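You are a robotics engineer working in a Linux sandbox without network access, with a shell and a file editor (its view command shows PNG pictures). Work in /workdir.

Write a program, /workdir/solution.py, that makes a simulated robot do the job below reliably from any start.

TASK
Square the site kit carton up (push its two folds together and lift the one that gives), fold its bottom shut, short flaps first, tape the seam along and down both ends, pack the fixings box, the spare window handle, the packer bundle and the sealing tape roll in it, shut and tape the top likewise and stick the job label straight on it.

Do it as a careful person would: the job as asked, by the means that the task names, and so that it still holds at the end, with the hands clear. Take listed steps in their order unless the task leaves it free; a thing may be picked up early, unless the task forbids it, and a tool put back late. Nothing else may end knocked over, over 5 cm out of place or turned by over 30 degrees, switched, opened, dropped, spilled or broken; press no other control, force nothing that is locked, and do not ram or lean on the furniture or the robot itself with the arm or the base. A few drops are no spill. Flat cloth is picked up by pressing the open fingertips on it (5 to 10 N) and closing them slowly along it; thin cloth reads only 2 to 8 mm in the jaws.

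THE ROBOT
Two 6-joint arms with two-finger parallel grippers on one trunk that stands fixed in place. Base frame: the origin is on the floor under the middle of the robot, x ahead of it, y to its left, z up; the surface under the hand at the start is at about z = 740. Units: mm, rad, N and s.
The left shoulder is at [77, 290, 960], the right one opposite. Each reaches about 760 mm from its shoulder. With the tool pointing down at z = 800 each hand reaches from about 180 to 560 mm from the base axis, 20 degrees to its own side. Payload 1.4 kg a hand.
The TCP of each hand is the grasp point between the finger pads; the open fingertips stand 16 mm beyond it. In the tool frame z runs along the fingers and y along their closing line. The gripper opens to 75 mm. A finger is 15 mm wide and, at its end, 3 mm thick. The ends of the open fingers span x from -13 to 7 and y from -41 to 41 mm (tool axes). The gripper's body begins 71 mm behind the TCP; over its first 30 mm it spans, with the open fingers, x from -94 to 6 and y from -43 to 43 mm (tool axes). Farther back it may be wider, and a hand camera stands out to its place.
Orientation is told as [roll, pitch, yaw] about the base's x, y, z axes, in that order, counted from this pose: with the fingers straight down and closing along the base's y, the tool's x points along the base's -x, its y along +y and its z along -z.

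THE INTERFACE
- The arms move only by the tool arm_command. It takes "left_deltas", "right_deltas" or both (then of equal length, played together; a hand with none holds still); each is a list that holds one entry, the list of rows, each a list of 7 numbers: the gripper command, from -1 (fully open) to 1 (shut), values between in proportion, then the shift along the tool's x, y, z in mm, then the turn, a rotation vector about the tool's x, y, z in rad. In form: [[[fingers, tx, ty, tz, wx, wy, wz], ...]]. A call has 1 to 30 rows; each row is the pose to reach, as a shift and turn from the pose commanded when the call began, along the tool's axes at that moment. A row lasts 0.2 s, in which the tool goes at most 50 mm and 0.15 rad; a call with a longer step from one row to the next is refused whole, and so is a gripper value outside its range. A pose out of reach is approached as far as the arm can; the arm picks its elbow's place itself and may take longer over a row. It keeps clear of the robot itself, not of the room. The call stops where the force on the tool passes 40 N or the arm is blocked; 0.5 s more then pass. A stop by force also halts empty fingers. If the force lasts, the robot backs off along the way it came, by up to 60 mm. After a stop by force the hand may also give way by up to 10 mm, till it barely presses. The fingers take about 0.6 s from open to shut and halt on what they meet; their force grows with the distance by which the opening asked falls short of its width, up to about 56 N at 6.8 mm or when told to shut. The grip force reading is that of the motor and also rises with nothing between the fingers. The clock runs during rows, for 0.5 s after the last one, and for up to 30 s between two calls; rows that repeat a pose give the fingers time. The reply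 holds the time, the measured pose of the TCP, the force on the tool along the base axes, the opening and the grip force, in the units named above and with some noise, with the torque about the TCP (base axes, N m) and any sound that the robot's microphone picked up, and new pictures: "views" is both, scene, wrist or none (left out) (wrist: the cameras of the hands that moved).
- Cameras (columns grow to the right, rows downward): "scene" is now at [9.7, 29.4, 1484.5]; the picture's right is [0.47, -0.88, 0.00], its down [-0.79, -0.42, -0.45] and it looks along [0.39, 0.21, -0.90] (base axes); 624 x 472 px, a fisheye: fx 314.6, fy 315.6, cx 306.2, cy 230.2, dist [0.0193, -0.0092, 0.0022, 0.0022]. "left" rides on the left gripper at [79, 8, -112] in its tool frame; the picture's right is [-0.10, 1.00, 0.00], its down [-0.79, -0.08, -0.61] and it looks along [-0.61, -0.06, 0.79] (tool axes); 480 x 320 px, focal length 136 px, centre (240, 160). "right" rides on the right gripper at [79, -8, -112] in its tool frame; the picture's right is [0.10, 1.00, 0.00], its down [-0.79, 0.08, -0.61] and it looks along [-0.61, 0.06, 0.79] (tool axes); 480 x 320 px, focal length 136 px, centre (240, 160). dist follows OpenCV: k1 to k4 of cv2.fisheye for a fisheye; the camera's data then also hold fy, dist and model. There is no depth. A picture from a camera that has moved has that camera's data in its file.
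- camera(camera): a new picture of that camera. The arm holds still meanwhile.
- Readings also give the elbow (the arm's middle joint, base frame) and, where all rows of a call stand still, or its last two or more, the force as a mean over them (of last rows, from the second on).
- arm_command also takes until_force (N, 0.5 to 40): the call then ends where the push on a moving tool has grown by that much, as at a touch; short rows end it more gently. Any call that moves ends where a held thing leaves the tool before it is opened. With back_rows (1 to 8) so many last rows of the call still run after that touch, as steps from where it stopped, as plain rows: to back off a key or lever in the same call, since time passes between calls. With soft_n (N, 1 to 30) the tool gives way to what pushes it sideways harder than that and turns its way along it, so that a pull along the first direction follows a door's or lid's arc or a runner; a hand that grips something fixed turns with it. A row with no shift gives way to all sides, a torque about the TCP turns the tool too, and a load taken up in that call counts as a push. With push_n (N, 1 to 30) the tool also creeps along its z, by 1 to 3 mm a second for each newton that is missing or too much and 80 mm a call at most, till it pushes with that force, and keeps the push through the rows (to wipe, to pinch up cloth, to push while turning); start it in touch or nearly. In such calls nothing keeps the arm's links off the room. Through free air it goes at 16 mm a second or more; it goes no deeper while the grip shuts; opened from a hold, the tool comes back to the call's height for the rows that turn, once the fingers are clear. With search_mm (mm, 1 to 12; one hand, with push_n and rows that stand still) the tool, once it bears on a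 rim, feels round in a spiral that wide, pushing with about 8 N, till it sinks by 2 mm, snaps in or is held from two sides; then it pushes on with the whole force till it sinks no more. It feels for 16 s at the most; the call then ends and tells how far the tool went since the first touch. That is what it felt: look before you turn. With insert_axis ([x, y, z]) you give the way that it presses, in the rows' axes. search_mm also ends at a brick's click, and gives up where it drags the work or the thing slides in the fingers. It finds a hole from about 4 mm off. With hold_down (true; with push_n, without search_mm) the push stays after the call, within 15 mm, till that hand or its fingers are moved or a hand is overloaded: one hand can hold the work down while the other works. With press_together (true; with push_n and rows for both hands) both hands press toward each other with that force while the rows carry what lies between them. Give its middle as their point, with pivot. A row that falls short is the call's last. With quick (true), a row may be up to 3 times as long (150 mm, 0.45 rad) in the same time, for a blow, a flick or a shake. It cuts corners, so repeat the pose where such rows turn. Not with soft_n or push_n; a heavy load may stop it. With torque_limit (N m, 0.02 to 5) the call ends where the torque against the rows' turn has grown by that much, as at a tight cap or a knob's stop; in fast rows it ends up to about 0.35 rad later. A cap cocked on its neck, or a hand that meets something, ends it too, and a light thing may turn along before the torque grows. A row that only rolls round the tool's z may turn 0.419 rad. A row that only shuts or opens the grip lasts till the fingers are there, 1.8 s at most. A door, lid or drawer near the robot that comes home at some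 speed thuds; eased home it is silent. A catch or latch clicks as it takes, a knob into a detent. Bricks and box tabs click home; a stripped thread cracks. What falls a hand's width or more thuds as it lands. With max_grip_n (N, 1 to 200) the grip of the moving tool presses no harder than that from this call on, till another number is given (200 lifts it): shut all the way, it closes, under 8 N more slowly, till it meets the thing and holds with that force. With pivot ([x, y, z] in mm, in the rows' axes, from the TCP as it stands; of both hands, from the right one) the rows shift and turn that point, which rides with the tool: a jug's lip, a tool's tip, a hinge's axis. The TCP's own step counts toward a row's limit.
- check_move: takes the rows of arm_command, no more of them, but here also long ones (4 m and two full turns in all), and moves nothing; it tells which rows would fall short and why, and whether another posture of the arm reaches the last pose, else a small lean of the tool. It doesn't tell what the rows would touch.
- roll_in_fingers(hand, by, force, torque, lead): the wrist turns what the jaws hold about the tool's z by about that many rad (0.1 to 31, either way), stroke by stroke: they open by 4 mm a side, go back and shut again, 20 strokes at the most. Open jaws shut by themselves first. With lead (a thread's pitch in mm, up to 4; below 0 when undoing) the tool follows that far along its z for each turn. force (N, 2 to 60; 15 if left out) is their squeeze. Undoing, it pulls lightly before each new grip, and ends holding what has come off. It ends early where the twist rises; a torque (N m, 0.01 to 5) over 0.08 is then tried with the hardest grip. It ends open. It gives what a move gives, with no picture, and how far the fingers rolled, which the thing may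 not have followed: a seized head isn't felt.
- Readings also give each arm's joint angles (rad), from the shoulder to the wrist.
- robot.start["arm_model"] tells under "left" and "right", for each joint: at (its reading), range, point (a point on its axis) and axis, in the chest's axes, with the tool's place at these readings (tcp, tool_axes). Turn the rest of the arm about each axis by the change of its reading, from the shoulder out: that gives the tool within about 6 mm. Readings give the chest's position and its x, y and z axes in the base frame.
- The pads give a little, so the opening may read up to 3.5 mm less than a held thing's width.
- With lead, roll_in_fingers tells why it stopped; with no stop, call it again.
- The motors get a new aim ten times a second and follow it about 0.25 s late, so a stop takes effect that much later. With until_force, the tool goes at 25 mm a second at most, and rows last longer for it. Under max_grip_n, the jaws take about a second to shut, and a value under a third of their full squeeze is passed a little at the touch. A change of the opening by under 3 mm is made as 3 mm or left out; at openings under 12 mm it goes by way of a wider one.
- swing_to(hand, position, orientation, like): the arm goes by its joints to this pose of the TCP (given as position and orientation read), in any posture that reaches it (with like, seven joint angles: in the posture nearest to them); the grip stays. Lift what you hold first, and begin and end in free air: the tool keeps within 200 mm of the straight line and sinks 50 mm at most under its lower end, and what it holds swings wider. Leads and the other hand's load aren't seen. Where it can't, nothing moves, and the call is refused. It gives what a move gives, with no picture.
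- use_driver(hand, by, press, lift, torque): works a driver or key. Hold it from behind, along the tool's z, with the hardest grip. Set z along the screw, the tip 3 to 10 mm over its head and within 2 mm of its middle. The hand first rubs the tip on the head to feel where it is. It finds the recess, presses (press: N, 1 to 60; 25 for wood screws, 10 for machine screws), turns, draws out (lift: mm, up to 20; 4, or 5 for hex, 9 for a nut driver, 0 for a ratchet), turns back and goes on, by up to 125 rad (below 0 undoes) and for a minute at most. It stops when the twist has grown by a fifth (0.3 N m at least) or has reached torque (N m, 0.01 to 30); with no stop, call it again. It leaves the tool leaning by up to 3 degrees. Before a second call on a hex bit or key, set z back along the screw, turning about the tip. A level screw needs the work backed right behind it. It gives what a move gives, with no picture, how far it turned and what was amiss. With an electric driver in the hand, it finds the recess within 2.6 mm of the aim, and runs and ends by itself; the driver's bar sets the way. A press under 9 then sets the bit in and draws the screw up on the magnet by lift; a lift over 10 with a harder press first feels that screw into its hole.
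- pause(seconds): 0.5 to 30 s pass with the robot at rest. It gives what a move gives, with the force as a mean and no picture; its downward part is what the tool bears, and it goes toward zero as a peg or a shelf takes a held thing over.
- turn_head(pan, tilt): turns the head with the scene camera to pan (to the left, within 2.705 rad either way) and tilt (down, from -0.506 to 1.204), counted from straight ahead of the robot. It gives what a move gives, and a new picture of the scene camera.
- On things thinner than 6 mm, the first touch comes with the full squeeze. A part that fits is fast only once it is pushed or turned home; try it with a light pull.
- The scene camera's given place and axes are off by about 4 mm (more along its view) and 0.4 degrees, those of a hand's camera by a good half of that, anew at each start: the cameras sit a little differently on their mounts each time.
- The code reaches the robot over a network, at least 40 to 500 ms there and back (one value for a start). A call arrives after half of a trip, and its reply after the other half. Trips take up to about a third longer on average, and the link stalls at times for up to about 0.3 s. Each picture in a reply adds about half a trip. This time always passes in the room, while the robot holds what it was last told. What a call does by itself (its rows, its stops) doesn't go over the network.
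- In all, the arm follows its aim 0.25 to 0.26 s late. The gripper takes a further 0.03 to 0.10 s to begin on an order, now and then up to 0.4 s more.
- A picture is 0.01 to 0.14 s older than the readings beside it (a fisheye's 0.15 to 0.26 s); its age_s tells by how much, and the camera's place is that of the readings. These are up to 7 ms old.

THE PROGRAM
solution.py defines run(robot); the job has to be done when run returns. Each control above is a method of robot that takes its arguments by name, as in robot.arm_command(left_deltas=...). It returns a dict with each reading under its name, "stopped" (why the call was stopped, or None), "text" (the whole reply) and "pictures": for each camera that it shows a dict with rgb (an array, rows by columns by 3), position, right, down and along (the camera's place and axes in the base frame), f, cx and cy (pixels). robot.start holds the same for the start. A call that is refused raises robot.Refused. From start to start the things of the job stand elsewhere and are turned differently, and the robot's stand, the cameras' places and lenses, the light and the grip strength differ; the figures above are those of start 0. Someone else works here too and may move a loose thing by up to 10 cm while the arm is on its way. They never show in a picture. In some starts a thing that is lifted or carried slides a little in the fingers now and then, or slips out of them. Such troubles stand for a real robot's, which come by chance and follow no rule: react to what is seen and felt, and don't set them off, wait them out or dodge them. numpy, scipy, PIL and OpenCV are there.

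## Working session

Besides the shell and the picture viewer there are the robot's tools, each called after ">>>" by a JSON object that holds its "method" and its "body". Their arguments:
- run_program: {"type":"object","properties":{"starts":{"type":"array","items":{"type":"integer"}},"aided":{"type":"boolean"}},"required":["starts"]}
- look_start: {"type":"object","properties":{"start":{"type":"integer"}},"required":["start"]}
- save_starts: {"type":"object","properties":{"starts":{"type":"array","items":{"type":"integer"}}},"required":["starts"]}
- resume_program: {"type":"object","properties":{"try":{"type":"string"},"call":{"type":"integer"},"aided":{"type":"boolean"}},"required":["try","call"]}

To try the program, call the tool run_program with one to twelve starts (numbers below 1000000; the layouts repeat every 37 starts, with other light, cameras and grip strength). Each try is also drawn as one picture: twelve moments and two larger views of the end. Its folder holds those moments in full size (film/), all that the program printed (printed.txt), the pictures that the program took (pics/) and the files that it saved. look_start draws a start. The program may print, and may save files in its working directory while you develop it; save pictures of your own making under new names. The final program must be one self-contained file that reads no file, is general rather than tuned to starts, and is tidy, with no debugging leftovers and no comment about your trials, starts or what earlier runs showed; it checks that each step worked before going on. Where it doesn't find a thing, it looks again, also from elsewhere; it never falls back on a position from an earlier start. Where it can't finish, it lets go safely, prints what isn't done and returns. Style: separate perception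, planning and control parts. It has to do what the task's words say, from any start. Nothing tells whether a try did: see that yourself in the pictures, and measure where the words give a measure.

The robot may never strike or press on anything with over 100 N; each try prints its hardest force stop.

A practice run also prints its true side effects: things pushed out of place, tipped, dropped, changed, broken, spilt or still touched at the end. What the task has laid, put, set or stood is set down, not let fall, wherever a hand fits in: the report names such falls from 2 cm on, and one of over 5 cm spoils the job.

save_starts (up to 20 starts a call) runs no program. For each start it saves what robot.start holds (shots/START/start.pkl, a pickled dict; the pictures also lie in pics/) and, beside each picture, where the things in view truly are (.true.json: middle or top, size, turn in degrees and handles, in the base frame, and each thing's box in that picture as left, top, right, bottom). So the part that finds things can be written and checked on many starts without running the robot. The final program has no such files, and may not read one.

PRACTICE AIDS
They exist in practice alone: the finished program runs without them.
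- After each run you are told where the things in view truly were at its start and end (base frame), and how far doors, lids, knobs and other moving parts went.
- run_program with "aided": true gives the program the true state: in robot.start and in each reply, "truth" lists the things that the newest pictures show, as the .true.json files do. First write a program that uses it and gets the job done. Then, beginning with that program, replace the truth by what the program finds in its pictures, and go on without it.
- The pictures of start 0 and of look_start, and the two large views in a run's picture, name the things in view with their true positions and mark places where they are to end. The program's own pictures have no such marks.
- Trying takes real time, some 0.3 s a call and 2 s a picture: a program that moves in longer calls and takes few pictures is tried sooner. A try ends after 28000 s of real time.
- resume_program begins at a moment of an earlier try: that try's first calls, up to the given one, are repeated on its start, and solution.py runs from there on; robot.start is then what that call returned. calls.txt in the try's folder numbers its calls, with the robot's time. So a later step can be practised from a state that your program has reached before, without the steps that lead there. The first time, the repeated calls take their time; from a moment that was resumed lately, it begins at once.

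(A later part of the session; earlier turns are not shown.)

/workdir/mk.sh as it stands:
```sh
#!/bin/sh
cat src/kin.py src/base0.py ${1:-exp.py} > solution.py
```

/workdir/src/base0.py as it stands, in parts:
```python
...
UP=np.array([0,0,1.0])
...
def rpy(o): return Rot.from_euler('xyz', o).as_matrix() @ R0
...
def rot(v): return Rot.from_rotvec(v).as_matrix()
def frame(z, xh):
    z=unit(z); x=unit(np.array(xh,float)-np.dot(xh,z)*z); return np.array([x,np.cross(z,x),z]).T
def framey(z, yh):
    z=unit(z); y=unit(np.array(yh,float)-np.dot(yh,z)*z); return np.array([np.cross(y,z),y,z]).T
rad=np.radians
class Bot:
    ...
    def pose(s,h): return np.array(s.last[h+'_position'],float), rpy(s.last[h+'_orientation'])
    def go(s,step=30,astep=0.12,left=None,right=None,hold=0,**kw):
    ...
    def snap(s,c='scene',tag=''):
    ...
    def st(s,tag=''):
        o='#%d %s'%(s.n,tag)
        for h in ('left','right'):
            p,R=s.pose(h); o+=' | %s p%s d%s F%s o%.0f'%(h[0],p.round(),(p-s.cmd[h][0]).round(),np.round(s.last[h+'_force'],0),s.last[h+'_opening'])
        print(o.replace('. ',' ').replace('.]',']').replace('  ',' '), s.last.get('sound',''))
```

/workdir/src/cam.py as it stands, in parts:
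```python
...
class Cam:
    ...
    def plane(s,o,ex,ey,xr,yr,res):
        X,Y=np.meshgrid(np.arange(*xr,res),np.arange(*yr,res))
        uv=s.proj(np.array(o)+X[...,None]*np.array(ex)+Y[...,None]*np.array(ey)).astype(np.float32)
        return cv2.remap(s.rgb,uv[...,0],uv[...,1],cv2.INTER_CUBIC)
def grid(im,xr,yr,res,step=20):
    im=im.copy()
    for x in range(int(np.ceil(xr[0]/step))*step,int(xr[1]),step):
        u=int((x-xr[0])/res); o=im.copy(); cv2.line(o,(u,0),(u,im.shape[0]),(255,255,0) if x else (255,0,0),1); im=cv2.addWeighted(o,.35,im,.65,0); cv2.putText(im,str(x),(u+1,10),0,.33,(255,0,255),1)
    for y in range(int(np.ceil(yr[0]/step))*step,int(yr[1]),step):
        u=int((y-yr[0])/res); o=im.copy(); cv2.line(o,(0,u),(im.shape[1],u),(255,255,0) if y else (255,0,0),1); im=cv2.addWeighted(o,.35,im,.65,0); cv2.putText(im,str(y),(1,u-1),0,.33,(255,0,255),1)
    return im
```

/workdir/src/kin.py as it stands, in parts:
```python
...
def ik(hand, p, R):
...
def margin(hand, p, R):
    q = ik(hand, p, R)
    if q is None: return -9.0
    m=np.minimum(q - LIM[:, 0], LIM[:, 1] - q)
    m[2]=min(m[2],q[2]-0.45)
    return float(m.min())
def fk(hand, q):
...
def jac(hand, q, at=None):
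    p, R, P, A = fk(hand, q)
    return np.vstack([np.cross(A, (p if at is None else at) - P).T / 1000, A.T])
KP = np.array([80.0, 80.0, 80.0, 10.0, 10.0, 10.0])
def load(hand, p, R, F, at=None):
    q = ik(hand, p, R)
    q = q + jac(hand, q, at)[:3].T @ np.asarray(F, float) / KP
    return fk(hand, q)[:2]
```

>>> {"method": "run_program", "body": {"starts": [3], "aided": true}}

```text
start 3: the program ran to its end; ended at 82 s after 49 calls; force stops 0; side effects: none; picture: runs/010_start3/film.png
truly, at the start (base frame, mm): fixings box middle [391.0, 160.0, 756.0], turned 27.0 degrees; site kit carton inside top [413.0, -34.0, 818.0], turned -91.0 degrees; spare window handle middle [500.0, 365.0, 749.0], turned 68.0 degrees; packer bundle middle [597.0, 163.0, 752.0], turned 154.0 degrees; sealing tape roll middle [398.0, 319.0, 750.0], turned -102.0 degrees; job label middle [707.0, 185.0, 815.0], turned -100.0 degrees; site kit carton front bottom flap middle [369.0, -33.0, 742.0], turned to 0.0 degrees (shut 90.0, open 0.0); site kit carton left bottom flap middle [373.0, 2.0, 748.0], turned to 0.0 degrees (shut 90.0, open 0.0); site kit carton back bottom flap middle [367.0, -183.0, 751.0], turned to 0.0 degrees (shut 90.0, open 0.0); site kit carton left wall middle [456.0, 1.0, 748.0], turned to 2.0 degrees (shut 90.0, open 0.0); site kit carton back wall middle [453.0, -184.0, 751.0], turned to 178.0 degrees (shut 90.0, open 0.0); site kit carton front top flap middle [541.0, -35.0, 742.0], turned to 0.0 degrees (shut 90.0, open 0.0); site kit carton left top flap middle [538.0, 0.0, 748.0], turned to 0.0 degrees (shut 90.0, open 0.0); site kit carton back top flap middle [540.0, -185.0, 751.0], turned to 0.0 degrees (shut 90.0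, open 0.0)
truly, at the end (base frame, mm): fixings box middle [358.0, 405.0, 756.0], turned -1.0 degrees; site kit carton inside top [342.0, 270.0, 818.0], turned -91.0 degrees; spare window handle middle [515.0, 421.0, 749.0], turned 35.0 degrees; packer bundle middle [598.0, 165.0, 752.0], turned 151.0 degrees; sealing tape roll middle [387.0, 455.0, 750.0], turned -106.0 degrees; job label middle [707.0, 185.0, 815.0], turned -100.0 degrees; site kit carton left wall middle [384.0, 304.0, 748.0], turned to 2.0 degrees (shut 90.0, open 0.0); site kit carton left top flap middle [467.0, 302.0, 748.0], turned to 0.3 degrees (shut 90.0, open 0.0); site kit carton left bottom flap middle [302.0, 305.0, 748.0], turned to 0.2 degrees (shut 90.0, open 0.0); site kit carton front top flap middle [470.0, 267.0, 742.0], turned to 0.0 degrees (shut 90.0, open 0.0); site kit carton front bottom flap middle [297.0, 270.0, 742.0], turned to 0.0 degrees (shut 90.0, open 0.0); site kit carton right wall middle [380.0, 84.0, 744.0], turned to 2.0 degrees (shut 90.0, open 0.0); site kit carton right top flap middle [463.0, 82.0, 744.0], turned to -0.1 degrees (shut 90.0, open 0.0); site kit carton back wall middle [381.0, 119.0, 751.0], turned to 178.0 degrees (shut 90.0, open 0.0); site kit carton right bottom flap middle [298.0, 85.0, 744.0], turned to -0.0 degrees (shut 90.0, open 0.0); site kit carton back top flap middle [467.0, 117.0, 751.0], turned to 0.5 degrees (shut 90.0, open 0.0)
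truly, parts that move: site kit carton front bottom flap turns from 90 (shut) to 0 (open) degrees: 0 at the start, 0 to 0.1 on the way, 0 at the end; site kit carton left bottom flap turns from 90 (shut) to 0 (open) degrees: 0 at the start, 0 to 0.2 on the way, 0.2 at the end; site kit carton back bottom flap turns from 90 (shut) to 0 (open) degrees: 0 at the start, 0 to 0.4 on the way, 0.4 at the end; site kit carton left wall turns from 90 (shut) to 0 (open) degrees: 2 at the start, 2 to 2.1 on the way, 2 at the end; site kit carton back wall turns from 90 (shut) to 0 (open) degrees: 178 at the start, 177.9 to 178 on the way, 178 at the end; site kit carton front top flap turns from 90 (shut) to 0 (open) degrees: 0 at the start, 0 to 0 on the way, 0 at the end; site kit carton left top flap turns from 90 (shut) to 0 (open) degrees: 0 at the start, 0 to 0.3 on the way, 0.3 at the end; site kit carton back top flap turns from 90 (shut) to 0 (open) degrees: 0 at the start, 0 to 0.5 on the way, 0.5 at the end
| l p[450 102 762] d[ 4 1 10] F[-2 3 6] o0 | r p[ 447 -320 757] d[ 3 -2 6] F[-0 0 1] o0 
#3 push15 | l p[437 21 787] d[-6 3 -0] F[-3 2 0] o0 | r p[ 436 -245 770] d[ 8 -5 -1] F[-2 0 2] o0 
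#4 push29 | l p[424 -36 826] d[-0 5 -2] F[-2 0 1] o0 | r p[ 418 -187 801] d[ 6 -2 2] F[ 1 -0 0] o0 
#5 lift | l p[424 -36 826] d[-0 5 -2] F[-1 1 0] o0 | r p[ 412 -183 820] d[-4 -1 -9] F[-0 -0 -1] o0 
#6  [scene] in[404.  20. 818.]/-87 lw=2
#8 liftL | l p[427 -44 852] d[ -1  3 -13] F[ 1 0 -2] o0 | r p[ 413 -184 806] d[ 2 -0 8] F[-0 1 1] o0 
#9  [scene] in[404.  20. 818.]/-87 lw=2
#12  [scene] in[404.  20. 818.]/-86 lw=2
#14 down 10 10 | l p[431 149 789] d[ 5 -3 34] F[-3 2 16] o0 | r p[ 461 -256 760] d[ 3 -0 7] F[-3 0 1] o0 
#15 push15 | l p[440 67 788] d[-2 5 2] F[-2 0 -0] o0 | r p[ 447 -179 770] d[ 4 -8 3] F[ 1 -1 -0] o0 
#16 push29 | l p[437 -2 825] d[-2 6 -5] F[-0 -0 -1] o0 | r p[ 426 -112 794] d[ 2 -3 3] F[-2 0 0] o0 
#17 lift | l p[437 -2 825] d[-2 6 -5] F[-1 1 0] o0 | r p[ 426 -110 809] d[ -2 -4 -11] F[-1 0 -1] o0 
#18  [scene] in[387. 107. 818.]/-82 lw=2
#20 liftL | l p[442 -7 852] d[ -1  4 -11] F[ 1 1 -2] o0 | r p[ 426 -110 798] d[ 2 -1 6] F[-1 -0 0] o0 
#21  [scene] in[387. 107. 818.]/-82 lw=2
#24  [scene] in[387. 107. 818.]/-82 lw=2
#26 down 10 35 | l p[406 242 788] d[ 6 2 32] F[-4 2 21] o0 | r p[ 466 -173 756] d[ 5 -0 8] F[0 0 1] o0 
#27 push15 | l p[416 163 781] d[-2 3 1] F[-2 -0 1] o0 | r p[ 440 -107 772] d[ 3 -4 -0] F[-4 -1 0] o0 
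#28 push29 | l p[420 104 811] d[-1 4 -2] F[-0 1 1] o0 | r p[415 -61 800] d[ 4 -6 -1] F[-0 -1 0] o0 
#29 lift | l p[420 104 811] d[-1 4 -2] F[-1 -0 1] o0 | r p[411 -55 823] d[ -3 -4 -12] F[-0 0 -1] o0 
#30  [scene] in[357. 205. 819.]/-87 lw=2
#32 liftL | l p[424 100 833] d[ -2  3 -10] F[ 0 -0 -1] o0 | r p[414 -54 809] d[2 1 7] F[-1 0 1] o0 
#33  [scene] in[357. 205. 819.]/-87 lw=2
#36  [scene] in[357. 206. 818.]/-87 lw=2
#38 down 50 50 | l p[389 340 785] d[ 4 -8 37] F[-2 1 13] o0 | r p[408 -83 756] d[ 1 -1 12] F[-2 -3 4] o0 
#39 push15 | l p[370 292 775] d[3 6 2] F[-1 0 1] o0 | r p[396 -38 768] d[ 2 -7 -4] F[ 1 -2 0] o0 
#40 push29 | l p[354 250 802] d[1 3 1] F[-2 -2 2] o0 | r p[374 -3 793] d[-2 -5 -8] F[-1 -2 -1] o0 
#41 lift | l p[354 250 802] d[1 3 1] F[-1 -1 0] o0 | r p[376  2 822] d[ -2 -5 -13] F[ 0 -0 -2] o0 
#42  [scene] in[341. 283. 836.]/-91 lw=2
#44 liftL | l p[357 246 828] d[-3 1 -7] F[ 0 -1 -1] o0 | r p[376  0 804] d[ 0 -2 3] F[-1 -1 1] o0 
#45  [scene] in[342. 279. 831.]/-91 lw=2
#48  [scene] in[342. 270. 818.]/-91 lw=2
```

```bash
cd /workdir; cat > exp.py <<'E'
def run(robot):
    b=Bot(robot)
    robot.turn_head(pan=-0.2,tilt=1.0)
    b.g['left']=b.g['right']=1
    tip=np.array([-3,0,16.])
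    tp=lambda h:b.pose(h)[0]+b.pose(h)[1]@tip
    for tL,tR in ((35,12),(24,24),(12,35)):
        t=b.T['inside']; a=rad(t['yaw']); ex=np.array([np.cos(a),np.sin(a),0]); ey=np.cross(UP,ex)
        o=np.array(t['top'])*[1,1,0]+42*ey+740*UP    # front wall centre; ex to the right, ey away
        A=o-110*ex; B=o+110*ex; C=B+150*ex
        RL=framey(-UP*np.cos(rad(tL))+ex*np.sin(rad(tL))+0.2*ey,-ex); RR=framey(-UP*np.cos(rad(tR))-ex*np.sin(rad(tR))+0.1*ey,-ex)
        L=lambda p,F=0*UP:load('left',p-RL@tip,RL,F,p); Rr=lambda p,F=0*UP:load('right',p-RR@tip,RR,F,p)
        b.go(left=L(A-20*ex+50*UP),right=Rr(C+20*ex+50*UP))
        b.go(left=L(A-18*ex+5*UP,-2*UP),right=Rr(C+18*ex+2*UP,-2*UP),step=10); b.st('down %d %d'%(tL,tR))
        a=A+(tp('left')-A)*UP; c=C+(tp('right')-C)*UP
        b.go(left=L(a+15*ex,3*ex-3*UP),right=Rr(c-15*ex,-3*ex-3*UP),step=4); b.st('touch')
        a=tp('left'); c=tp('right')
        for F in (15,27):
            b.go(left=L(a,F*ex-4*UP),right=Rr(c,-F*ex-4*UP),step=5); b.st('push%d'%F)
        b.snap('left'); b.snap('right')
        b.go(right=Rr(c+15*UP,-F*ex+2*UP),step=3,hold=5); b.st('lift'); b.snap()
        if b.T['left wall']['now']>5: break
        b.go(right=Rr(c,-F*ex-4*UP),step=5)
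        b.go(left=L(a+15*UP,F*ex+2*UP),step=3,hold=5); b.st('liftL'); b.snap()
        if b.T['left wall']['now']>5: break
        b.go(left=L(a,F*ex-2*UP),step=5)
        b.go(left=[L(a),L(a-10*ex+50*UP)],right=[Rr(c),Rr(c+10*ex+50*UP)],step=15); b.snap()
E
./mk.sh
```

```text
(no output)
```

>>> {"method": "run_program", "body": {"starts": [3], "aided": true}}

```text
start 3: the program ran to its end; ended at 19 s after 10 calls; force stops 0; side effects: site carton is still touched; site carton left is still touched; site carton right is still touched; picture: runs/011_start3/film.png
truly, at the start (base frame, mm): fixings box middle [391.0, 160.0, 756.0], turned 27.0 degrees; site kit carton inside top [413.0, -34.0, 818.0], turned -91.0 degrees; spare window handle middle [500.0, 365.0, 749.0], turned 68.0 degrees; packer bundle middle [597.0, 163.0, 752.0], turned 154.0 degrees; sealing tape roll middle [398.0, 319.0, 750.0], turned -102.0 degrees; job label middle [707.0, 185.0, 815.0], turned -100.0 degrees; site kit carton front bottom flap middle [369.0, -33.0, 742.0], turned to 0.0 degrees (shut 90.0, open 0.0); site kit carton left bottom flap middle [373.0, 2.0, 748.0], turned to 0.0 degrees (shut 90.0, open 0.0); site kit carton back bottom flap middle [367.0, -183.0, 751.0], turned to 0.0 degrees (shut 90.0, open 0.0); site kit carton left wall middle [456.0, 1.0, 748.0], turned to 2.0 degrees (shut 90.0, open 0.0); site kit carton back wall middle [453.0, -184.0, 751.0], turned to 178.0 degrees (shut 90.0, open 0.0); site kit carton front top flap middle [541.0, -35.0, 742.0], turned to 0.0 degrees (shut 90.0, open 0.0); site kit carton left top flap middle [538.0, 0.0, 748.0], turned to 0.0 degrees (shut 90.0, open 0.0); site kit carton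 back top flap middle [540.0, -185.0, 751.0], turned to 0.0 degrees (shut 90.0, open 0.0)
truly, at the end (base frame, mm): site kit carton middle [454.0, -32.0, 742.0], turned -90.0 degrees; fixings box middle [391.0, 160.0, 756.0], turned 27.0 degrees; site kit carton inside top [411.0, -33.0, 819.0], turned -90.0 degrees; spare window handle middle [500.0, 365.0, 749.0], turned 68.0 degrees; packer bundle middle [597.0, 163.0, 752.0], turned 154.0 degrees; sealing tape roll middle [398.0, 319.0, 750.0], turned -102.0 degrees; job label middle [707.0, 185.0, 815.0], turned -100.0 degrees; site kit carton right wall middle [454.0, -217.0, 751.0], turned to 6.4 degrees (shut 90.0, open 0.0); site kit carton left wall middle [454.0, 3.0, 755.0], turned to 6.4 degrees (shut 90.0, open 0.0); site kit carton right bottom flap middle [372.0, -217.0, 750.0], turned to 0.4 degrees (shut 90.0, open 0.0); site kit carton left bottom flap middle [371.0, 3.0, 754.0], turned to -0.1 degrees (shut 90.0, open 0.0); site kit carton back wall middle [454.0, -181.0, 763.0], turned to 173.6 degrees (shut 90.0, open 0.0); site kit carton left top flap middle [536.0, 4.0, 756.0], turned to 0.0 degrees (shut 90.0, open 0.0); site kit carton back bottom flap middle [368.0, -182.0, 762.0], turned to 0.0 degrees (shut 90.0, open 0.0); site kit carton front bottom flap middle [367.0, -33.0, 742.0], turned to 0.7 degrees (shut 90.0, open 0.0); site kit carton back top flap middle [540.0, -181.0, 764.0], turned to 0.0 degrees (shut 90.0, open 0.0)
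truly, parts that move: site kit carton front bottom flap turns from 90 (shut) to 0 (open) degrees: 0 at the start, 0 to 0.7 on the way, 0.7 at the end; site kit carton left bottom flap turns from 90 (shut) to 0 (open) degrees: 0 at the start, -0.1 to 0 on the way, -0.1 at the end; site kit carton back bottom flap turns from 90 (shut) to 0 (open) degrees: 0 at the start, 0 to 0 on the way, 0 at the end; site kit carton left wall turns from 90 (shut) to 0 (open) degrees: 2 at the start, 2 to 6.4 on the way, 6.4 at the end; site kit carton back wall turns from 90 (shut) to 0 (open) degrees: 178 at the start, 173.6 to 178 on the way, 173.6 at the end; site kit carton front top flap turns from 90 (shut) to 0 (open) degrees: 0 at the start, 0 to 0 on the way, 0 at the end; site kit carton left top flap turns from 90 (shut) to 0 (open) degrees: 0 at the start, 0 to 0 on the way, 0 at the end; site kit carton back top flap turns from 90 (shut) to 0 (open) degrees: 0 at the start, 0 to 0 on the way, 0 at the end
#2 down 35 12 | l p[450 107 762] d[ 3 0 12] F[-4 4 6] o0 | r p[ 446 -318 759] d[ 4 -1 6] F[-0 0 1] o0 
#3 touch | l p[444 81 763] d[ 1 18 7] F[-3 9 7] o0 | r p[ 444 -295 756] d[ 3 -25  2] F[ 2 -7 5] o0 
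#4 push15 | l p[443 78 765] d[ 16 50 -17] F[ 0 12 6] o0 | r p[ 443 -291 756] d[ 14 -66 -5] F[ 3 -14  4] o0 
#5 push27 | l p[439 74 766] d[ 28 89 -47] F[ 1 25 6] o0 | r p[ 442 -287 757] d[ 26 -114 -25] F[ 2 -25  4] o0 
#6  [left] in[411. -32. 819.]/-90 lw=2
#7  [right] in[411. -32. 819.]/-90 lw=2
#8 lift | l p[439 74 766] d[ 28 89 -47] F[ 0 24 5] o0 | r p[ 444 -286 770] d[ 20 -117 -41] F[ -1 -24  0] o0 
#9  [scene] in[411. -33. 819.]/-90 lw=6
```

```bash
cd /workdir
cat > exp.py <<'E'
def run(robot):
    b=Bot(robot)
    robot.turn_head(pan=-0.2,tilt=1.0)
    b.g['left']=b.g['right']=1
    tip=np.array([-3,0,16.])
    tp=lambda h:b.pose(h)[0]+b.pose(h)[1]@tip
    tL,tR=35,12
    t=b.T['inside']; a=rad(t['yaw']); ex=np.array([np.cos(a),np.sin(a),0]); ey=np.cross(UP,ex)
    o=np.array(t['top'])*[1,1,0]+42*ey+740*UP    # front wall centre; ex to the right, ey away
    A=o-110*ex; B=o+110*ex; C=B+150*ex
    def L(p,F=0*UP,tL=tL):
        RL=framey(-UP*np.cos(rad(tL))+ex*np.sin(rad(tL))+0.2*ey,-ex); return load('left',p-RL@tip,RL,F,p)
    def Rr(p,F=0*UP,tR=tR):
        RR=framey(-UP*np.cos(rad(tR))-ex*np.sin(rad(tR))+0.1*ey,-ex); return load('right',p-RR@tip,RR,F,p)
    b.go(left=L(A-20*ex+50*UP),right=Rr(C+20*ex+50*UP))
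    b.go(left=L(A-18*ex+5*UP,-2*UP),right=Rr(C+18*ex+2*UP,-2*UP),step=10); b.st('down %d %d'%(tL,tR))
    a=A+(tp('left')-A)*UP; c=C+(tp('right')-C)*UP
    b.go(left=L(a+15*ex,3*ex-3*UP),right=Rr(c-15*ex,-3*ex-3*UP),step=4); b.st('touch')
    a=tp('left'); c=tp('right')
    b.go(left=L(a,27*ex-4*UP),right=Rr(c,-27*ex-4*UP),step=5); b.st('push')
    arc=lambda th:c+150*((np.cos(rad(th))-1)*ex+np.sin(rad(th))*UP)
    def at(th):
        F=np.interp(th,[0,8,20,40,70,130],[27,25,14,7,4,3]); tl=np.interp(th,[40,110],[35,60]); tr=np.interp(th,[40,130],[12,45])
        return L(a,F*ex-5*UP,tl),Rr(arc(th),-F*ex+np.interp(th,[0,8,20],[-4,2,0])*UP,tr)
    last=0
    for th in (8,20,40,70,90,-1,110,-1,130,-1):
        if th<0:
            b.go(right=Rr(arc(40)+60*UP+20*ex),step=8); b.snap(tag='free'); robot.pause(seconds=5); b.snap(tag='free'); last=50; continue
        w=[at(x) for x in np.linspace(last,th,6)]; last=th
        b.go(left=[x[0] for x in w],right=[x[1] for x in w],step=6); b.st('th%d'%th); b.snap(tag='th%d'%th)
E
./mk.sh
```

```text
(no output)
```

>>> {"method": "run_program", "body": {"starts": [3], "aided": true}}

```text
start 3: the program ran to its end; ended at 85 s after 33 calls; force stops 0; side effects: site fixings is still touched; picture: runs/012_start3/film.png
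truly, at the start (base frame, mm): fixings box middle [391.0, 160.0, 756.0], turned 27.0 degrees; site kit carton inside top [413.0, -34.0, 818.0], turned -91.0 degrees; spare window handle middle [500.0, 365.0, 749.0], turned 68.0 degrees; packer bundle middle [597.0, 163.0, 752.0], turned 154.0 degrees; sealing tape roll middle [398.0, 319.0, 750.0], turned -102.0 degrees; job label middle [707.0, 185.0, 815.0], turned -100.0 degrees; site kit carton front bottom flap middle [369.0, -33.0, 742.0], turned to 0.0 degrees (shut 90.0, open 0.0); site kit carton left bottom flap middle [373.0, 2.0, 748.0], turned to 0.0 degrees (shut 90.0, open 0.0); site kit carton back bottom flap middle [367.0, -183.0, 751.0], turned to 0.0 degrees (shut 90.0, open 0.0); site kit carton left wall middle [456.0, 1.0, 748.0], turned to 2.0 degrees (shut 90.0, open 0.0); site kit carton back wall middle [453.0, -184.0, 751.0], turned to 178.0 degrees (shut 90.0, open 0.0); site kit carton front top flap middle [541.0, -35.0, 742.0], turned to 0.0 degrees (shut 90.0, open 0.0); site kit carton left top flap middle [538.0, 0.0, 748.0], turned to 0.0 degrees (shut 90.0, open 0.0); site kit carton back top flap middle [540.0, -185.0, 751.0], turned to 0.0 degrees (shut 90.0, open 0.0)
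truly, at the end (base frame, mm): fixings box middle [391.0, 159.0, 756.0], turned 27.0 degrees; site kit carton inside top [415.0, -47.0, 818.0], turned -90.0 degrees; spare window handle middle [500.0, 365.0, 749.0], turned 68.0 degrees; packer bundle middle [597.0, 163.0, 752.0], turned 154.0 degrees; sealing tape roll middle [398.0, 319.0, 750.0], turned -102.0 degrees; job label middle [707.0, 185.0, 815.0], turned -100.0 degrees; site kit carton left wall middle [457.0, -3.0, 779.0], turned to 26.7 degrees (shut 90.0, open 0.0); site kit carton left top flap middle [540.0, -2.0, 779.0], turned to -0.0 degrees (shut 90.0, open 0.0); site kit carton left bottom flap middle [375.0, -3.0, 779.0], turned to 0.0 degrees (shut 90.0, open 0.0); site kit carton back wall middle [458.0, -181.0, 813.0], turned to 153.3 degrees (shut 90.0, open 0.0); site kit carton back bottom flap middle [371.0, -181.0, 813.0], turned to 0.0 degrees (shut 90.0, open 0.0); site kit carton front bottom flap middle [371.0, -47.0, 743.0], turned to 1.2 degrees (shut 90.0, open 0.0); site kit carton right bottom flap middle [376.0, -225.0, 776.0], turned to -0.0 degrees (shut 90.0, open 0.0); site kit carton back top flap middle [544.0, -180.0, 813.0], turned to 0.0 degrees (shut 90.0, open 0.0); red tape gun middle [494.0, -465.0, 769.0], turned 3.0 degrees; label feeder middle [732.0, 181.0, 777.0], turned -100.0 degrees
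truly, parts that move: site kit carton front bottom flap turns from 90 (shut) to 0 (open) degrees: 0 at the start, 0 to 1.2 on the way, 1.2 at the end; site kit carton left bottom flap turns from 90 (shut) to 0 (open) degrees: 0 at the start, 0 to 0 on the way, 0 at the end; site kit carton back bottom flap turns from 90 (shut) to 0 (open) degrees: 0 at the start, 0 to 0 on the way, 0 at the end; site kit carton left wall turns from 90 (shut) to 0 (open) degrees: 2 at the start, 2 to 80.1 on the way, 26.7 at the end; site kit carton back wall turns from 90 (shut) to 0 (open) degrees: 178 at the start, 99.9 to 178 on the way, 153.3 at the end; site kit carton front top flap turns from 90 (shut) to 0 (open) degrees: 0 at the start, 0 to 0.3 on the way, 0.3 at the end; site kit carton left top flap turns from 90 (shut) to 0 (open) degrees: 0 at the start, 0 to 0 on the way, -0 at the end; site kit carton back top flap turns from 90 (shut) to 0 (open) degrees: 0 at the start, 0 to 0 on the way, 0 at the end
#2 down 35 12 | l p[449 106 762] d[ 3 -0 12] F[-5 3 6] o0 | r p[ 447 -319 760] d[ 4 -2 7] F[-0 0 1] o0 
#3 touch | l p[446 82 763] d[ 3 18 6] F[-4 9 8] o0 | r p[ 444 -294 756] d[ 3 -24  2] F[-1 -6 3] o0 
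#4 push | l p[443 75 766] d[ 30 89 -47] F[ 1 23 5] o0 | r p[ 443 -286 757] d[ 26 -114 -25] F[ 4 -25  4] o0 
#5 th8 | l p[443 75 765] d[ 29 81 -37] F[ 1 24 6] o0 | r p[ 447 -286 776] d[ 20 -111 -37] F[ -0 -23 -1] o0 
#6 th8 [scene] in[412. -29. 824.]/-90 lw=2
#7 th20 | l p[444 79 764] d[ 17 44 -10] F[-2 12 6] o0 | r p[ 447 -288 801] d[ 10 -70 -20] F[ 0 -14  0] o0 
#8 th20 [scene] in[412. -23. 832.]/-90 lw=2
#9 th40 | l p[444 82 764] d[13 19 6] F[2 7 6] o0 | r p[ 448 -272 847] d[ 5 -47 -12] F[-1 -7 -1] o0 
#10 th40 [scene] in[412. -30. 824.]/-89 lw=32
#11 th70 | l p[443 87 762] d[12 7 15] F[-0 6 8] o0 | r p[ 444 -194 893] d[ -0 -13 -8] F[-3 -2 0] o0 
#12 th70 [scene] in[412. -33. 821.]/-90 lw=73
#13 th90 | l p[443 90 762] d[11 7 18] F[-0 5 7] o0 | r p[ 444 -146 905] d[ -1 -12 -5] F[ 2 -4 1] o0 
#14 th90 [scene] in[412. -16. 843.]/-90 lw=80
#16 free [scene] in[415. -39. 818.]/-89 lw=27 fbf=1
#17 free [scene] in[415. -39. 818.]/-89 lw=27 fbf=1
#19 th110 | l p[455 83 763] d[22 -2 23] F[0 2 8] o0 | r p[448 -90 907] d[ 2 -4 6] F[ 0 -1 1] o0 
#20 th110 [scene] in[415. -43. 818.]/-90 lw=26 fbf=1
#22 free [scene] in[415. -43. 818.]/-90 lw=26 fbf=1
#23 free [scene] in[415. -43. 818.]/-90 lw=26 fbf=1
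#25 th130 | l p[453 81 762] d[20 -5 22] F[ 0 -2 4] o0 | r p[450 -48 880] d[ 4 -2 7] F[ 1 -0 1] o0 
#26 th130 [scene] in[415. -47. 818.]/-90 lw=26 fbf=1
#28 free [scene] in[415. -47. 818.]/-90 lw=26 fbf=1
#29 free [scene] in[415. -47. 818.]/-90 lw=26 fbf=1
```

```bash
cd /workdir
rm -f tmp/m.png; python3 - <<'E'
import sys,json;sys.path.insert(0,'src')
from cam import *; from base0 import *
from PIL import Image
def ld(p):
    d=json.load(open(p+'.json')); d['rgb']=np.array(Image.open(p+'.png').convert('RGB')); return Cam(d)
a=rad(4); u=np.array([np.cos(a),np.sin(a),0]); v=np.cross(UP,u)
out=[]
xr=(-170,180);yr=(-90,90)
for p,z in (('runs/004_start1/pics/006_scene',795),('runs/004_start1/pics/006_scene',769),('runs/005_start1/pics/006_right',795),('runs/005_start1/pics/008_right',795)):
    out.append(grid(ld(p).plane([498,-468,z],u,v,xr,yr,0.45),xr,yr,0.45))
Image.fromarray(np.vstack([np.hstack(out[:2]),np.hstack(out[2:])])).save('tmp/m.png')
E
```

```text
(no output)
```

View /workdir/tmp/m.png

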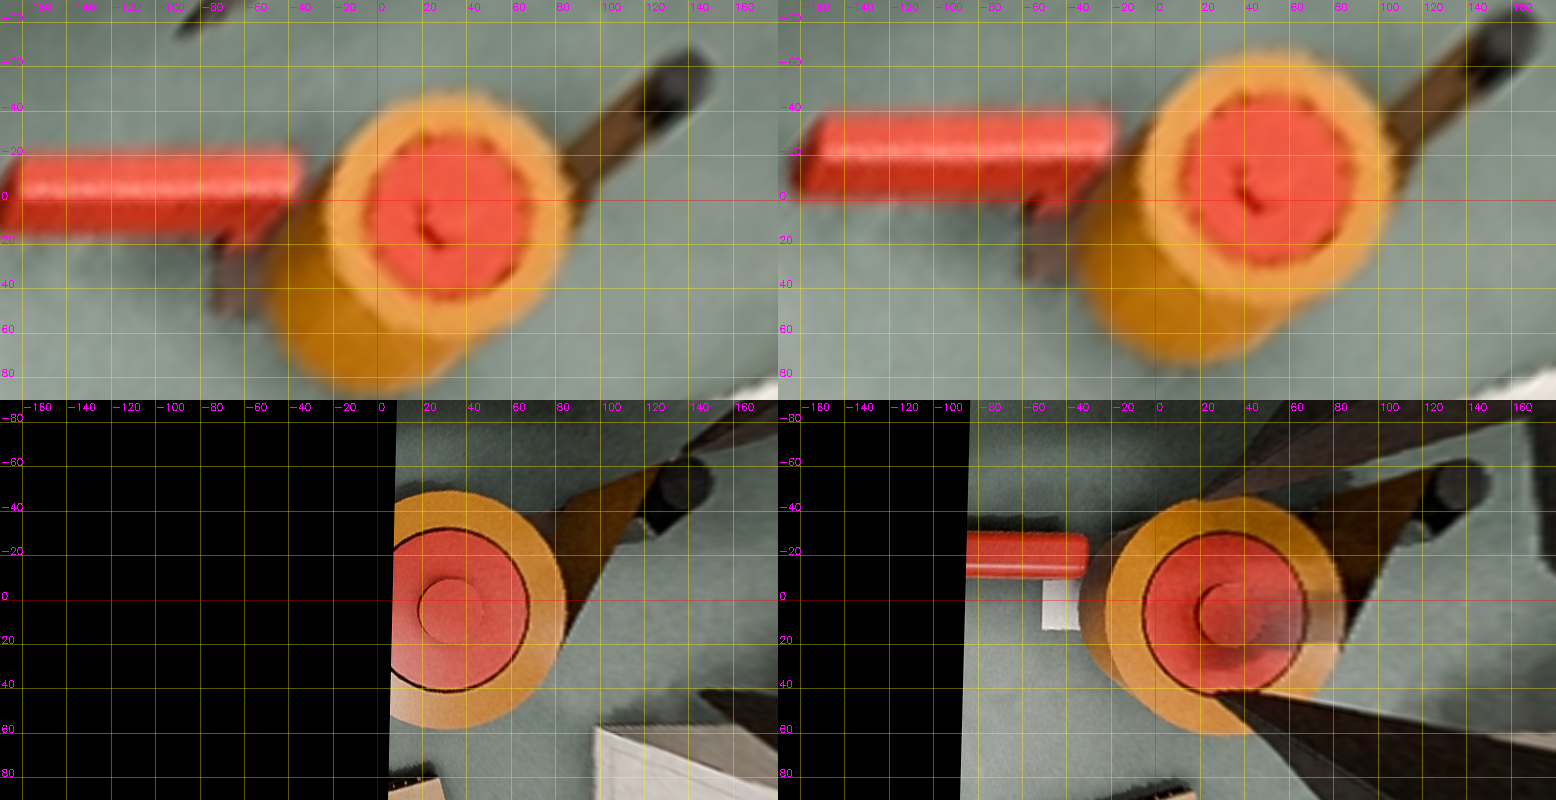

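```bash
cd /workdir
cat > src/gun0.py <<'E'
ROLLER=np.array([141.5,-50.5,0])
def gun_grip(g,ug=-60,rev=False):
    z=np.array([np.sin(g),0,-np.cos(g)]); y=np.array([0,-1.0 if rev else 1.0,0])
    return np.array([ug,-16.5,0]), np.array([np.cross(y,z),y,z]).T
def gun_axes(t,beta):
    u=-(np.cos(beta)*t+np.sin(beta)*UP); w=np.cross(UP,t); return np.array([u,np.cross(w,u),w]).T
def gun_tool(roller,G,grip): return roller+G@(grip[0]-ROLLER), G@grip[1]
E
cat > tmp/s1.py <<'E'
exec(open('src/kin.py').read()+open('src/base0.py').read()+open('src/gun0.py').read())
def path(c,t,top):
    P=[(-126,-45,90),(-126,5,90),(-110,12,80),(0,12,60),(110,12,30),(126,0,10),(126,-50,5)]
    return [(np.array([c[0],c[1],top])+a*t+h*UP,gun_axes(t,rad(b))) for a,h,b in P]
for rev in (False,True):
  for g in (-20,0,15,30,45):
    grip=gun_grip(rad(g),rev=rev); o=[]
    for td in range(0,360,30):
        t=np.array([np.cos(rad(td)),np.sin(rad(td)),0]); ok=[]
        for cx in (330,380,430,480,530):
            for cy in (-300,-250,-200,-150,-100,-50,0):
                m=min(margin('right',*gun_tool(r,G,grip)) for top in (843,917) for r,G in path((cx,cy),t,top))
                if m>0.12: ok.append((m,cx,cy))
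        if ok: m=max(ok); o.append('t%d:n%d m%.2f@%d,%d'%(td,len(ok),*m))
    print(rev,g,o)
E
python3 tmp/s1.py
```

```text
False -20 []
False 0 []
False 15 []
False 30 []
False 45 []
True -20 []
True 0 ['t90:n11 m0.51@530,-200', 't120:n15 m0.58@530,0']
True 15 ['t90:n7 m0.37@530,-300', 't120:n16 m0.48@530,-50', 't150:n1 m0.13@330,0']
True 30 ['t120:n9 m0.27@530,-200', 't150:n3 m0.20@380,0']
True 45 []
```

```bash
cd /workdir
cat > mk.sh <<'E'
#!/bin/sh
cat src/kin.py src/base0.py src/gun0.py ${1:-exp.py} > solution.py
E
cat > exp_gunpick.py <<'E'
def yawm(a): return rot([0,0,a])
def pick_gun(b):
    b.r.turn_head(pan=-0.6,tilt=1.0)
    b.go(right=(np.array([300,-330,980.]),rpy([0,0,-0.3])),left=(np.array([300,380,1000.]),rpy([0,0,0.3]))); b.snap()
    t=b.T['red tape gun']; c=np.array(t['centre']); G=yawm(rad(t['yaw'])); print(c,t['yaw'])
    def tool(c,G,grip,up=0,W=0): return load('right',c+G@grip[0]+up*UP,G@grip[1],W*UP,c+G@[15,0,0]+up*UP)
    g1=gun_grip(rad(5),-70)
    b.go(right=tool(c,G,g1,80)); b.go(right=tool(c,G,g1,-5),step=10); b.grip(right=0,n=4); b.st('gripped')
    az=np.arctan2(c[1]+300-100,c[0]-60-100)
    G2=yawm(az+rad(82)); print('turn to',np.degrees(az)+82)
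    b.go(right=[tool(c,G,g1,0,5),tool(c,G,g1,25,5),tool(c,G2,g1,25,5),tool(c,G2,g1,0,5),tool(c,G2,g1,-5,0)],step=10,astep=0.08); b.st('turned')
    b.grip(right=70); b.go(right=tool(c,G2,g1,110)); b.snap()
    t=b.T['red tape gun']; c=np.array(t['centre']); G=yawm(rad(t['yaw'])); print(c,t['yaw'])
    g2=gun_grip(0,-52,True); p,R=tool(c,G,g2,110); print(ik('right',p,R))
    q0=ik('right',*b.cmd['right']); q1=ik('right',p,R)
    b.go(right=[fk('right',q0+(q1-q0)*k/8)[:2] for k in range(1,9)]); b.snap('right','rev')
    b.go(right=tool(c,G,g2,-5),step=10); b.grip(right=0,n=4); b.st('gripped'); b.snap('right','held')
    b.go(right=[tool(c,G,g2,0,5),tool(c,G,g2,150,5)],step=15); b.st('lifted')
    return g2
def jgo(b,h,p,R,n=10,**kw):
    q0=ik(h,*b.cmd[h]); q1=ik(h,p,R)
    return b.go(**{h:[fk(h,q0+(q1-q0)*k/n)[:2] for k in range(1,n+1)]},**kw)
E
cat > exp.py <<'E'
def run(robot):
    b=Bot(robot)
    g2=pick_gun(b)
    t=np.array([0,1.0,0])
    def gt(roller,beta,F=0*UP):
        G=gun_axes(t,rad(beta)); p,R=gun_tool(np.array(roller,float),G,g2); q=ik('right',p,R)
        tau=jac('right',q,roller+G@([15,0,0]-ROLLER))[:3].T@(5*UP)+jac('right',q,roller)[:3].T@F
        return fk('right',q+tau/KP)[:2]
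    def roller():
        p,R=b.pose('right'); G=R@g2[1].T; return p+G@(ROLLER-g2[0]),np.degrees(np.arcsin(-G[2,0])),G[:,2]
    def rep(tag):
        print('#%d'%b.n,tag,*roller(),np.round(b.last['right_force']),b.last['stopped'] or '', [ (k,v) for k,v in b.last.items() if 'sound' in k])
    robot.turn_head(pan=-0.4,tilt=0.95)
    jgo(b,'right',*gt(np.array([540,-340,860.]),60)); rep('above'); b.snap(tag='above'); b.snap('right','above')
    RL=frame([0.45,-0.55,-0.7],-UP); tip=np.array([-3,0,16.])
    P=np.array([500,-70,748.])
    b.go(left=[(P+120*UP-RL@tip,RL),(P-RL@tip,RL),load('left',P-RL@tip,RL,-14*UP,P)],step=20); b.st('hold')
    z=765
    b.go(right=gt(np.array([540,-340,z]),60,-4*UP),step=8); rep('down'); b.snap('right','down')
    for y in (-320,-290,-260):
        b.go(right=gt(np.array([540,y,z]),60,-4*UP+3*t),step=6); rep('y%d'%y); b.snap('right','y%d'%y)
    b.snap()
    b.go(right=gt(np.array([540,-240,z+40]),60,3*t),step=6); rep('up'); b.snap('right','up'); b.snap()
    b.go(right=gt(np.array([540,-200,z]),60,-4*UP+3*t),step=6); rep('down'); b.snap('right','down')
    for be in (90,110,125,140):
        b.go(right=gt(np.array([540,-195,z]),be,-3*UP+3*t),step=8); rep('b%d'%be); b.snap('right','b%d'%be)
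    b.snap()
    b.go(right=gt(np.array([540,-160,z+30]),be),step=8); rep('off'); b.snap('right','off'); b.snap()
E
cat exp_gunpick.py exp.py > tmp/e.py; ./mk.sh tmp/e.py
```

```text
(no output)
```

>>> {"method": "run_program", "body": {"starts": [17], "aided": true}}

```text
start 17: the program crashed; ended at 4 s after 3 calls; force stops 0; side effects: none; picture: runs/013_start17/film.png
truly, at the start (base frame, mm): site kit carton middle [530.0, -125.0, 742.0], turned -90.0 degrees; fixings box middle [417.0, 210.0, 756.0], turned -91.0 degrees; site kit carton inside top [488.0, -125.0, 818.0], turned -90.0 degrees; spare window handle middle [568.0, 223.0, 749.0], turned 34.0 degrees; packer bundle middle [736.0, 14.0, 752.0], turned 155.0 degrees; sealing tape roll middle [606.0, 68.0, 750.0], turned -92.0 degrees; job label middle [710.0, 130.0, 815.0], turned -90.0 degrees; site kit carton front bottom flap middle [444.0, -125.0, 742.0], turned to 0.0 degrees (shut 90.0, open 0.0); site kit carton left bottom flap middle [448.0, -90.0, 748.0], turned to 0.0 degrees (shut 90.0, open 0.0); site kit carton back bottom flap middle [444.0, -275.0, 751.0], turned to 0.0 degrees (shut 90.0, open 0.0); site kit carton left wall middle [530.0, -90.0, 748.0], turned to 2.0 degrees (shut 90.0, open 0.0); site kit carton back wall middle [530.0, -275.0, 751.0], turned to 178.0 degrees (shut 90.0, open 0.0); site kit carton left top flap middle [612.0, -90.0, 748.0], turned to 0.0 degrees (shut 90.0, open 0.0); site kit carton back top flap middle [616.0, -275.0, 751.0], turned to 0.0 degrees (shut 90.0, open 0.0)
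truly, at the end (base frame, mm): site kit carton middle [530.0, -125.0, 742.0], turned -90.0 degrees; fixings box middle [417.0, 210.0, 756.0], turned -91.0 degrees; site kit carton inside top [488.0, -125.0, 818.0], turned -90.0 degrees; spare window handle middle [568.0, 223.0, 749.0], turned 34.0 degrees; packer bundle middle [736.0, 14.0, 752.0], turned 155.0 degrees; sealing tape roll middle [606.0, 68.0, 750.0], turned -92.0 degrees; job label middle [710.0, 130.0, 815.0], turned -90.0 degrees; site kit carton back bottom flap middle [444.0, -275.0, 751.0], turned to 0.0 degrees (shut 90.0, open 0.0); site kit carton back wall middle [530.0, -275.0, 751.0], turned to 178.0 degrees (shut 90.0, open 0.0); site kit carton front bottom flap middle [444.0, -125.0, 742.0], turned to 0.0 degrees (shut 90.0, open 0.0); site kit carton left bottom flap middle [448.0, -90.0, 748.0], turned to 0.0 degrees (shut 90.0, open 0.0); site kit carton back top flap middle [616.0, -275.0, 751.0], turned to 0.0 degrees (shut 90.0, open 0.0); site kit carton left wall middle [530.0, -90.0, 748.0], turned to 2.0 degrees (shut 90.0, open 0.0); red tape gun middle [569.0, -536.0, 769.0], turned 10.0 degrees
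truly, parts that move: site kit carton front bottom flap turns from 90 (shut) to 0 (open) degrees: 0 at the start, 0 to 0 on the way, 0 at the end; site kit carton left bottom flap turns from 90 (shut) to 0 (open) degrees: 0 at the start, 0 to 0 on the way, 0 at the end; site kit carton back bottom flap turns from 90 (shut) to 0 (open) degrees: 0 at the start, 0 to 0 on the way, 0 at the end; site kit carton left wall turns from 90 (shut) to 0 (open) degrees: 2 at the start, 2 to 2 on the way, 2 at the end; site kit carton back wall turns from 90 (shut) to 0 (open) degrees: 178 at the start, 178 to 178 on the way, 178 at the end; site kit carton left top flap turns from 90 (shut) to 0 (open) degrees: 0 at the start, 0 to 0 on the way, 0 at the end; site kit carton back top flap turns from 90 (shut) to 0 (open) degrees: 0 at the start, 0 to 0 on the way, 0 at the end
#2  [scene] in[ 488. -125.  818.]/-90 lw=2
[ 569. -536.  769.] 10.0
Traceback (most recent call last):
  File "solution.py", line 161, in run
    g2=pick_gun(b)
  File "solution.py", line 144, in pick_gun
    b.go(right=tool(c,G,g1,80)); b.go(right=tool(c,G,g1,-5),step=10); b.grip(right=0,n=4); b.st('gripped')
               ~~~~^^^^^^^^^^^
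  File "solution.py", line 142, in tool
    def tool(c,G,grip,up=0,W=0): return load('right',c+G@grip[0]+up*UP,G@grip[1],W*UP,c+G@[15,0,0]+up*UP)
                                        ~~~~^^^^^^^^^^^^^^^^^^^^^^^^^^^^^^^^^^^^^^^^^^^^^^^^^^^^^^^^^^^^^
  File "solution.py", line 52, in load
    q = q + jac(hand, q, at)[:3].T @ np.asarray(F, float) / KP
            ~~~^^^^^^^^^^^^^
  File "solution.py", line 47, in jac
    p, R, P, A = fk(hand, q)
                 ~~^^^^^^^^^
  File "solution.py", line 30, in fk
    az = -s * q[0]; up = np.array([0, 0, 1.0])
              ~^^^
TypeError: 'NoneType' object is not subscriptable
```

```bash
cd /workdir; python3 - <<'E'
s=open('exp_gunpick.py').read()
s=s.replace("g1=gun_grip(rad(5),-70)","g1=gun_grip(rad(25),-65)")
s=s.replace("az=np.arctan2(c[1]+300-100,c[0]-60-100)","c2=c+[-90,10,0]; az=np.arctan2(c2[1]+300-100,c2[0]-60-60)")
s=s.replace("tool(c,G2,g1","tool(c2,G2,g1")
open('exp_gunpick.py','w').write(s)
E
cat exp_gunpick.py exp.py > tmp/e.py; ./mk.sh tmp/e.py
```

```text
(no output)
```

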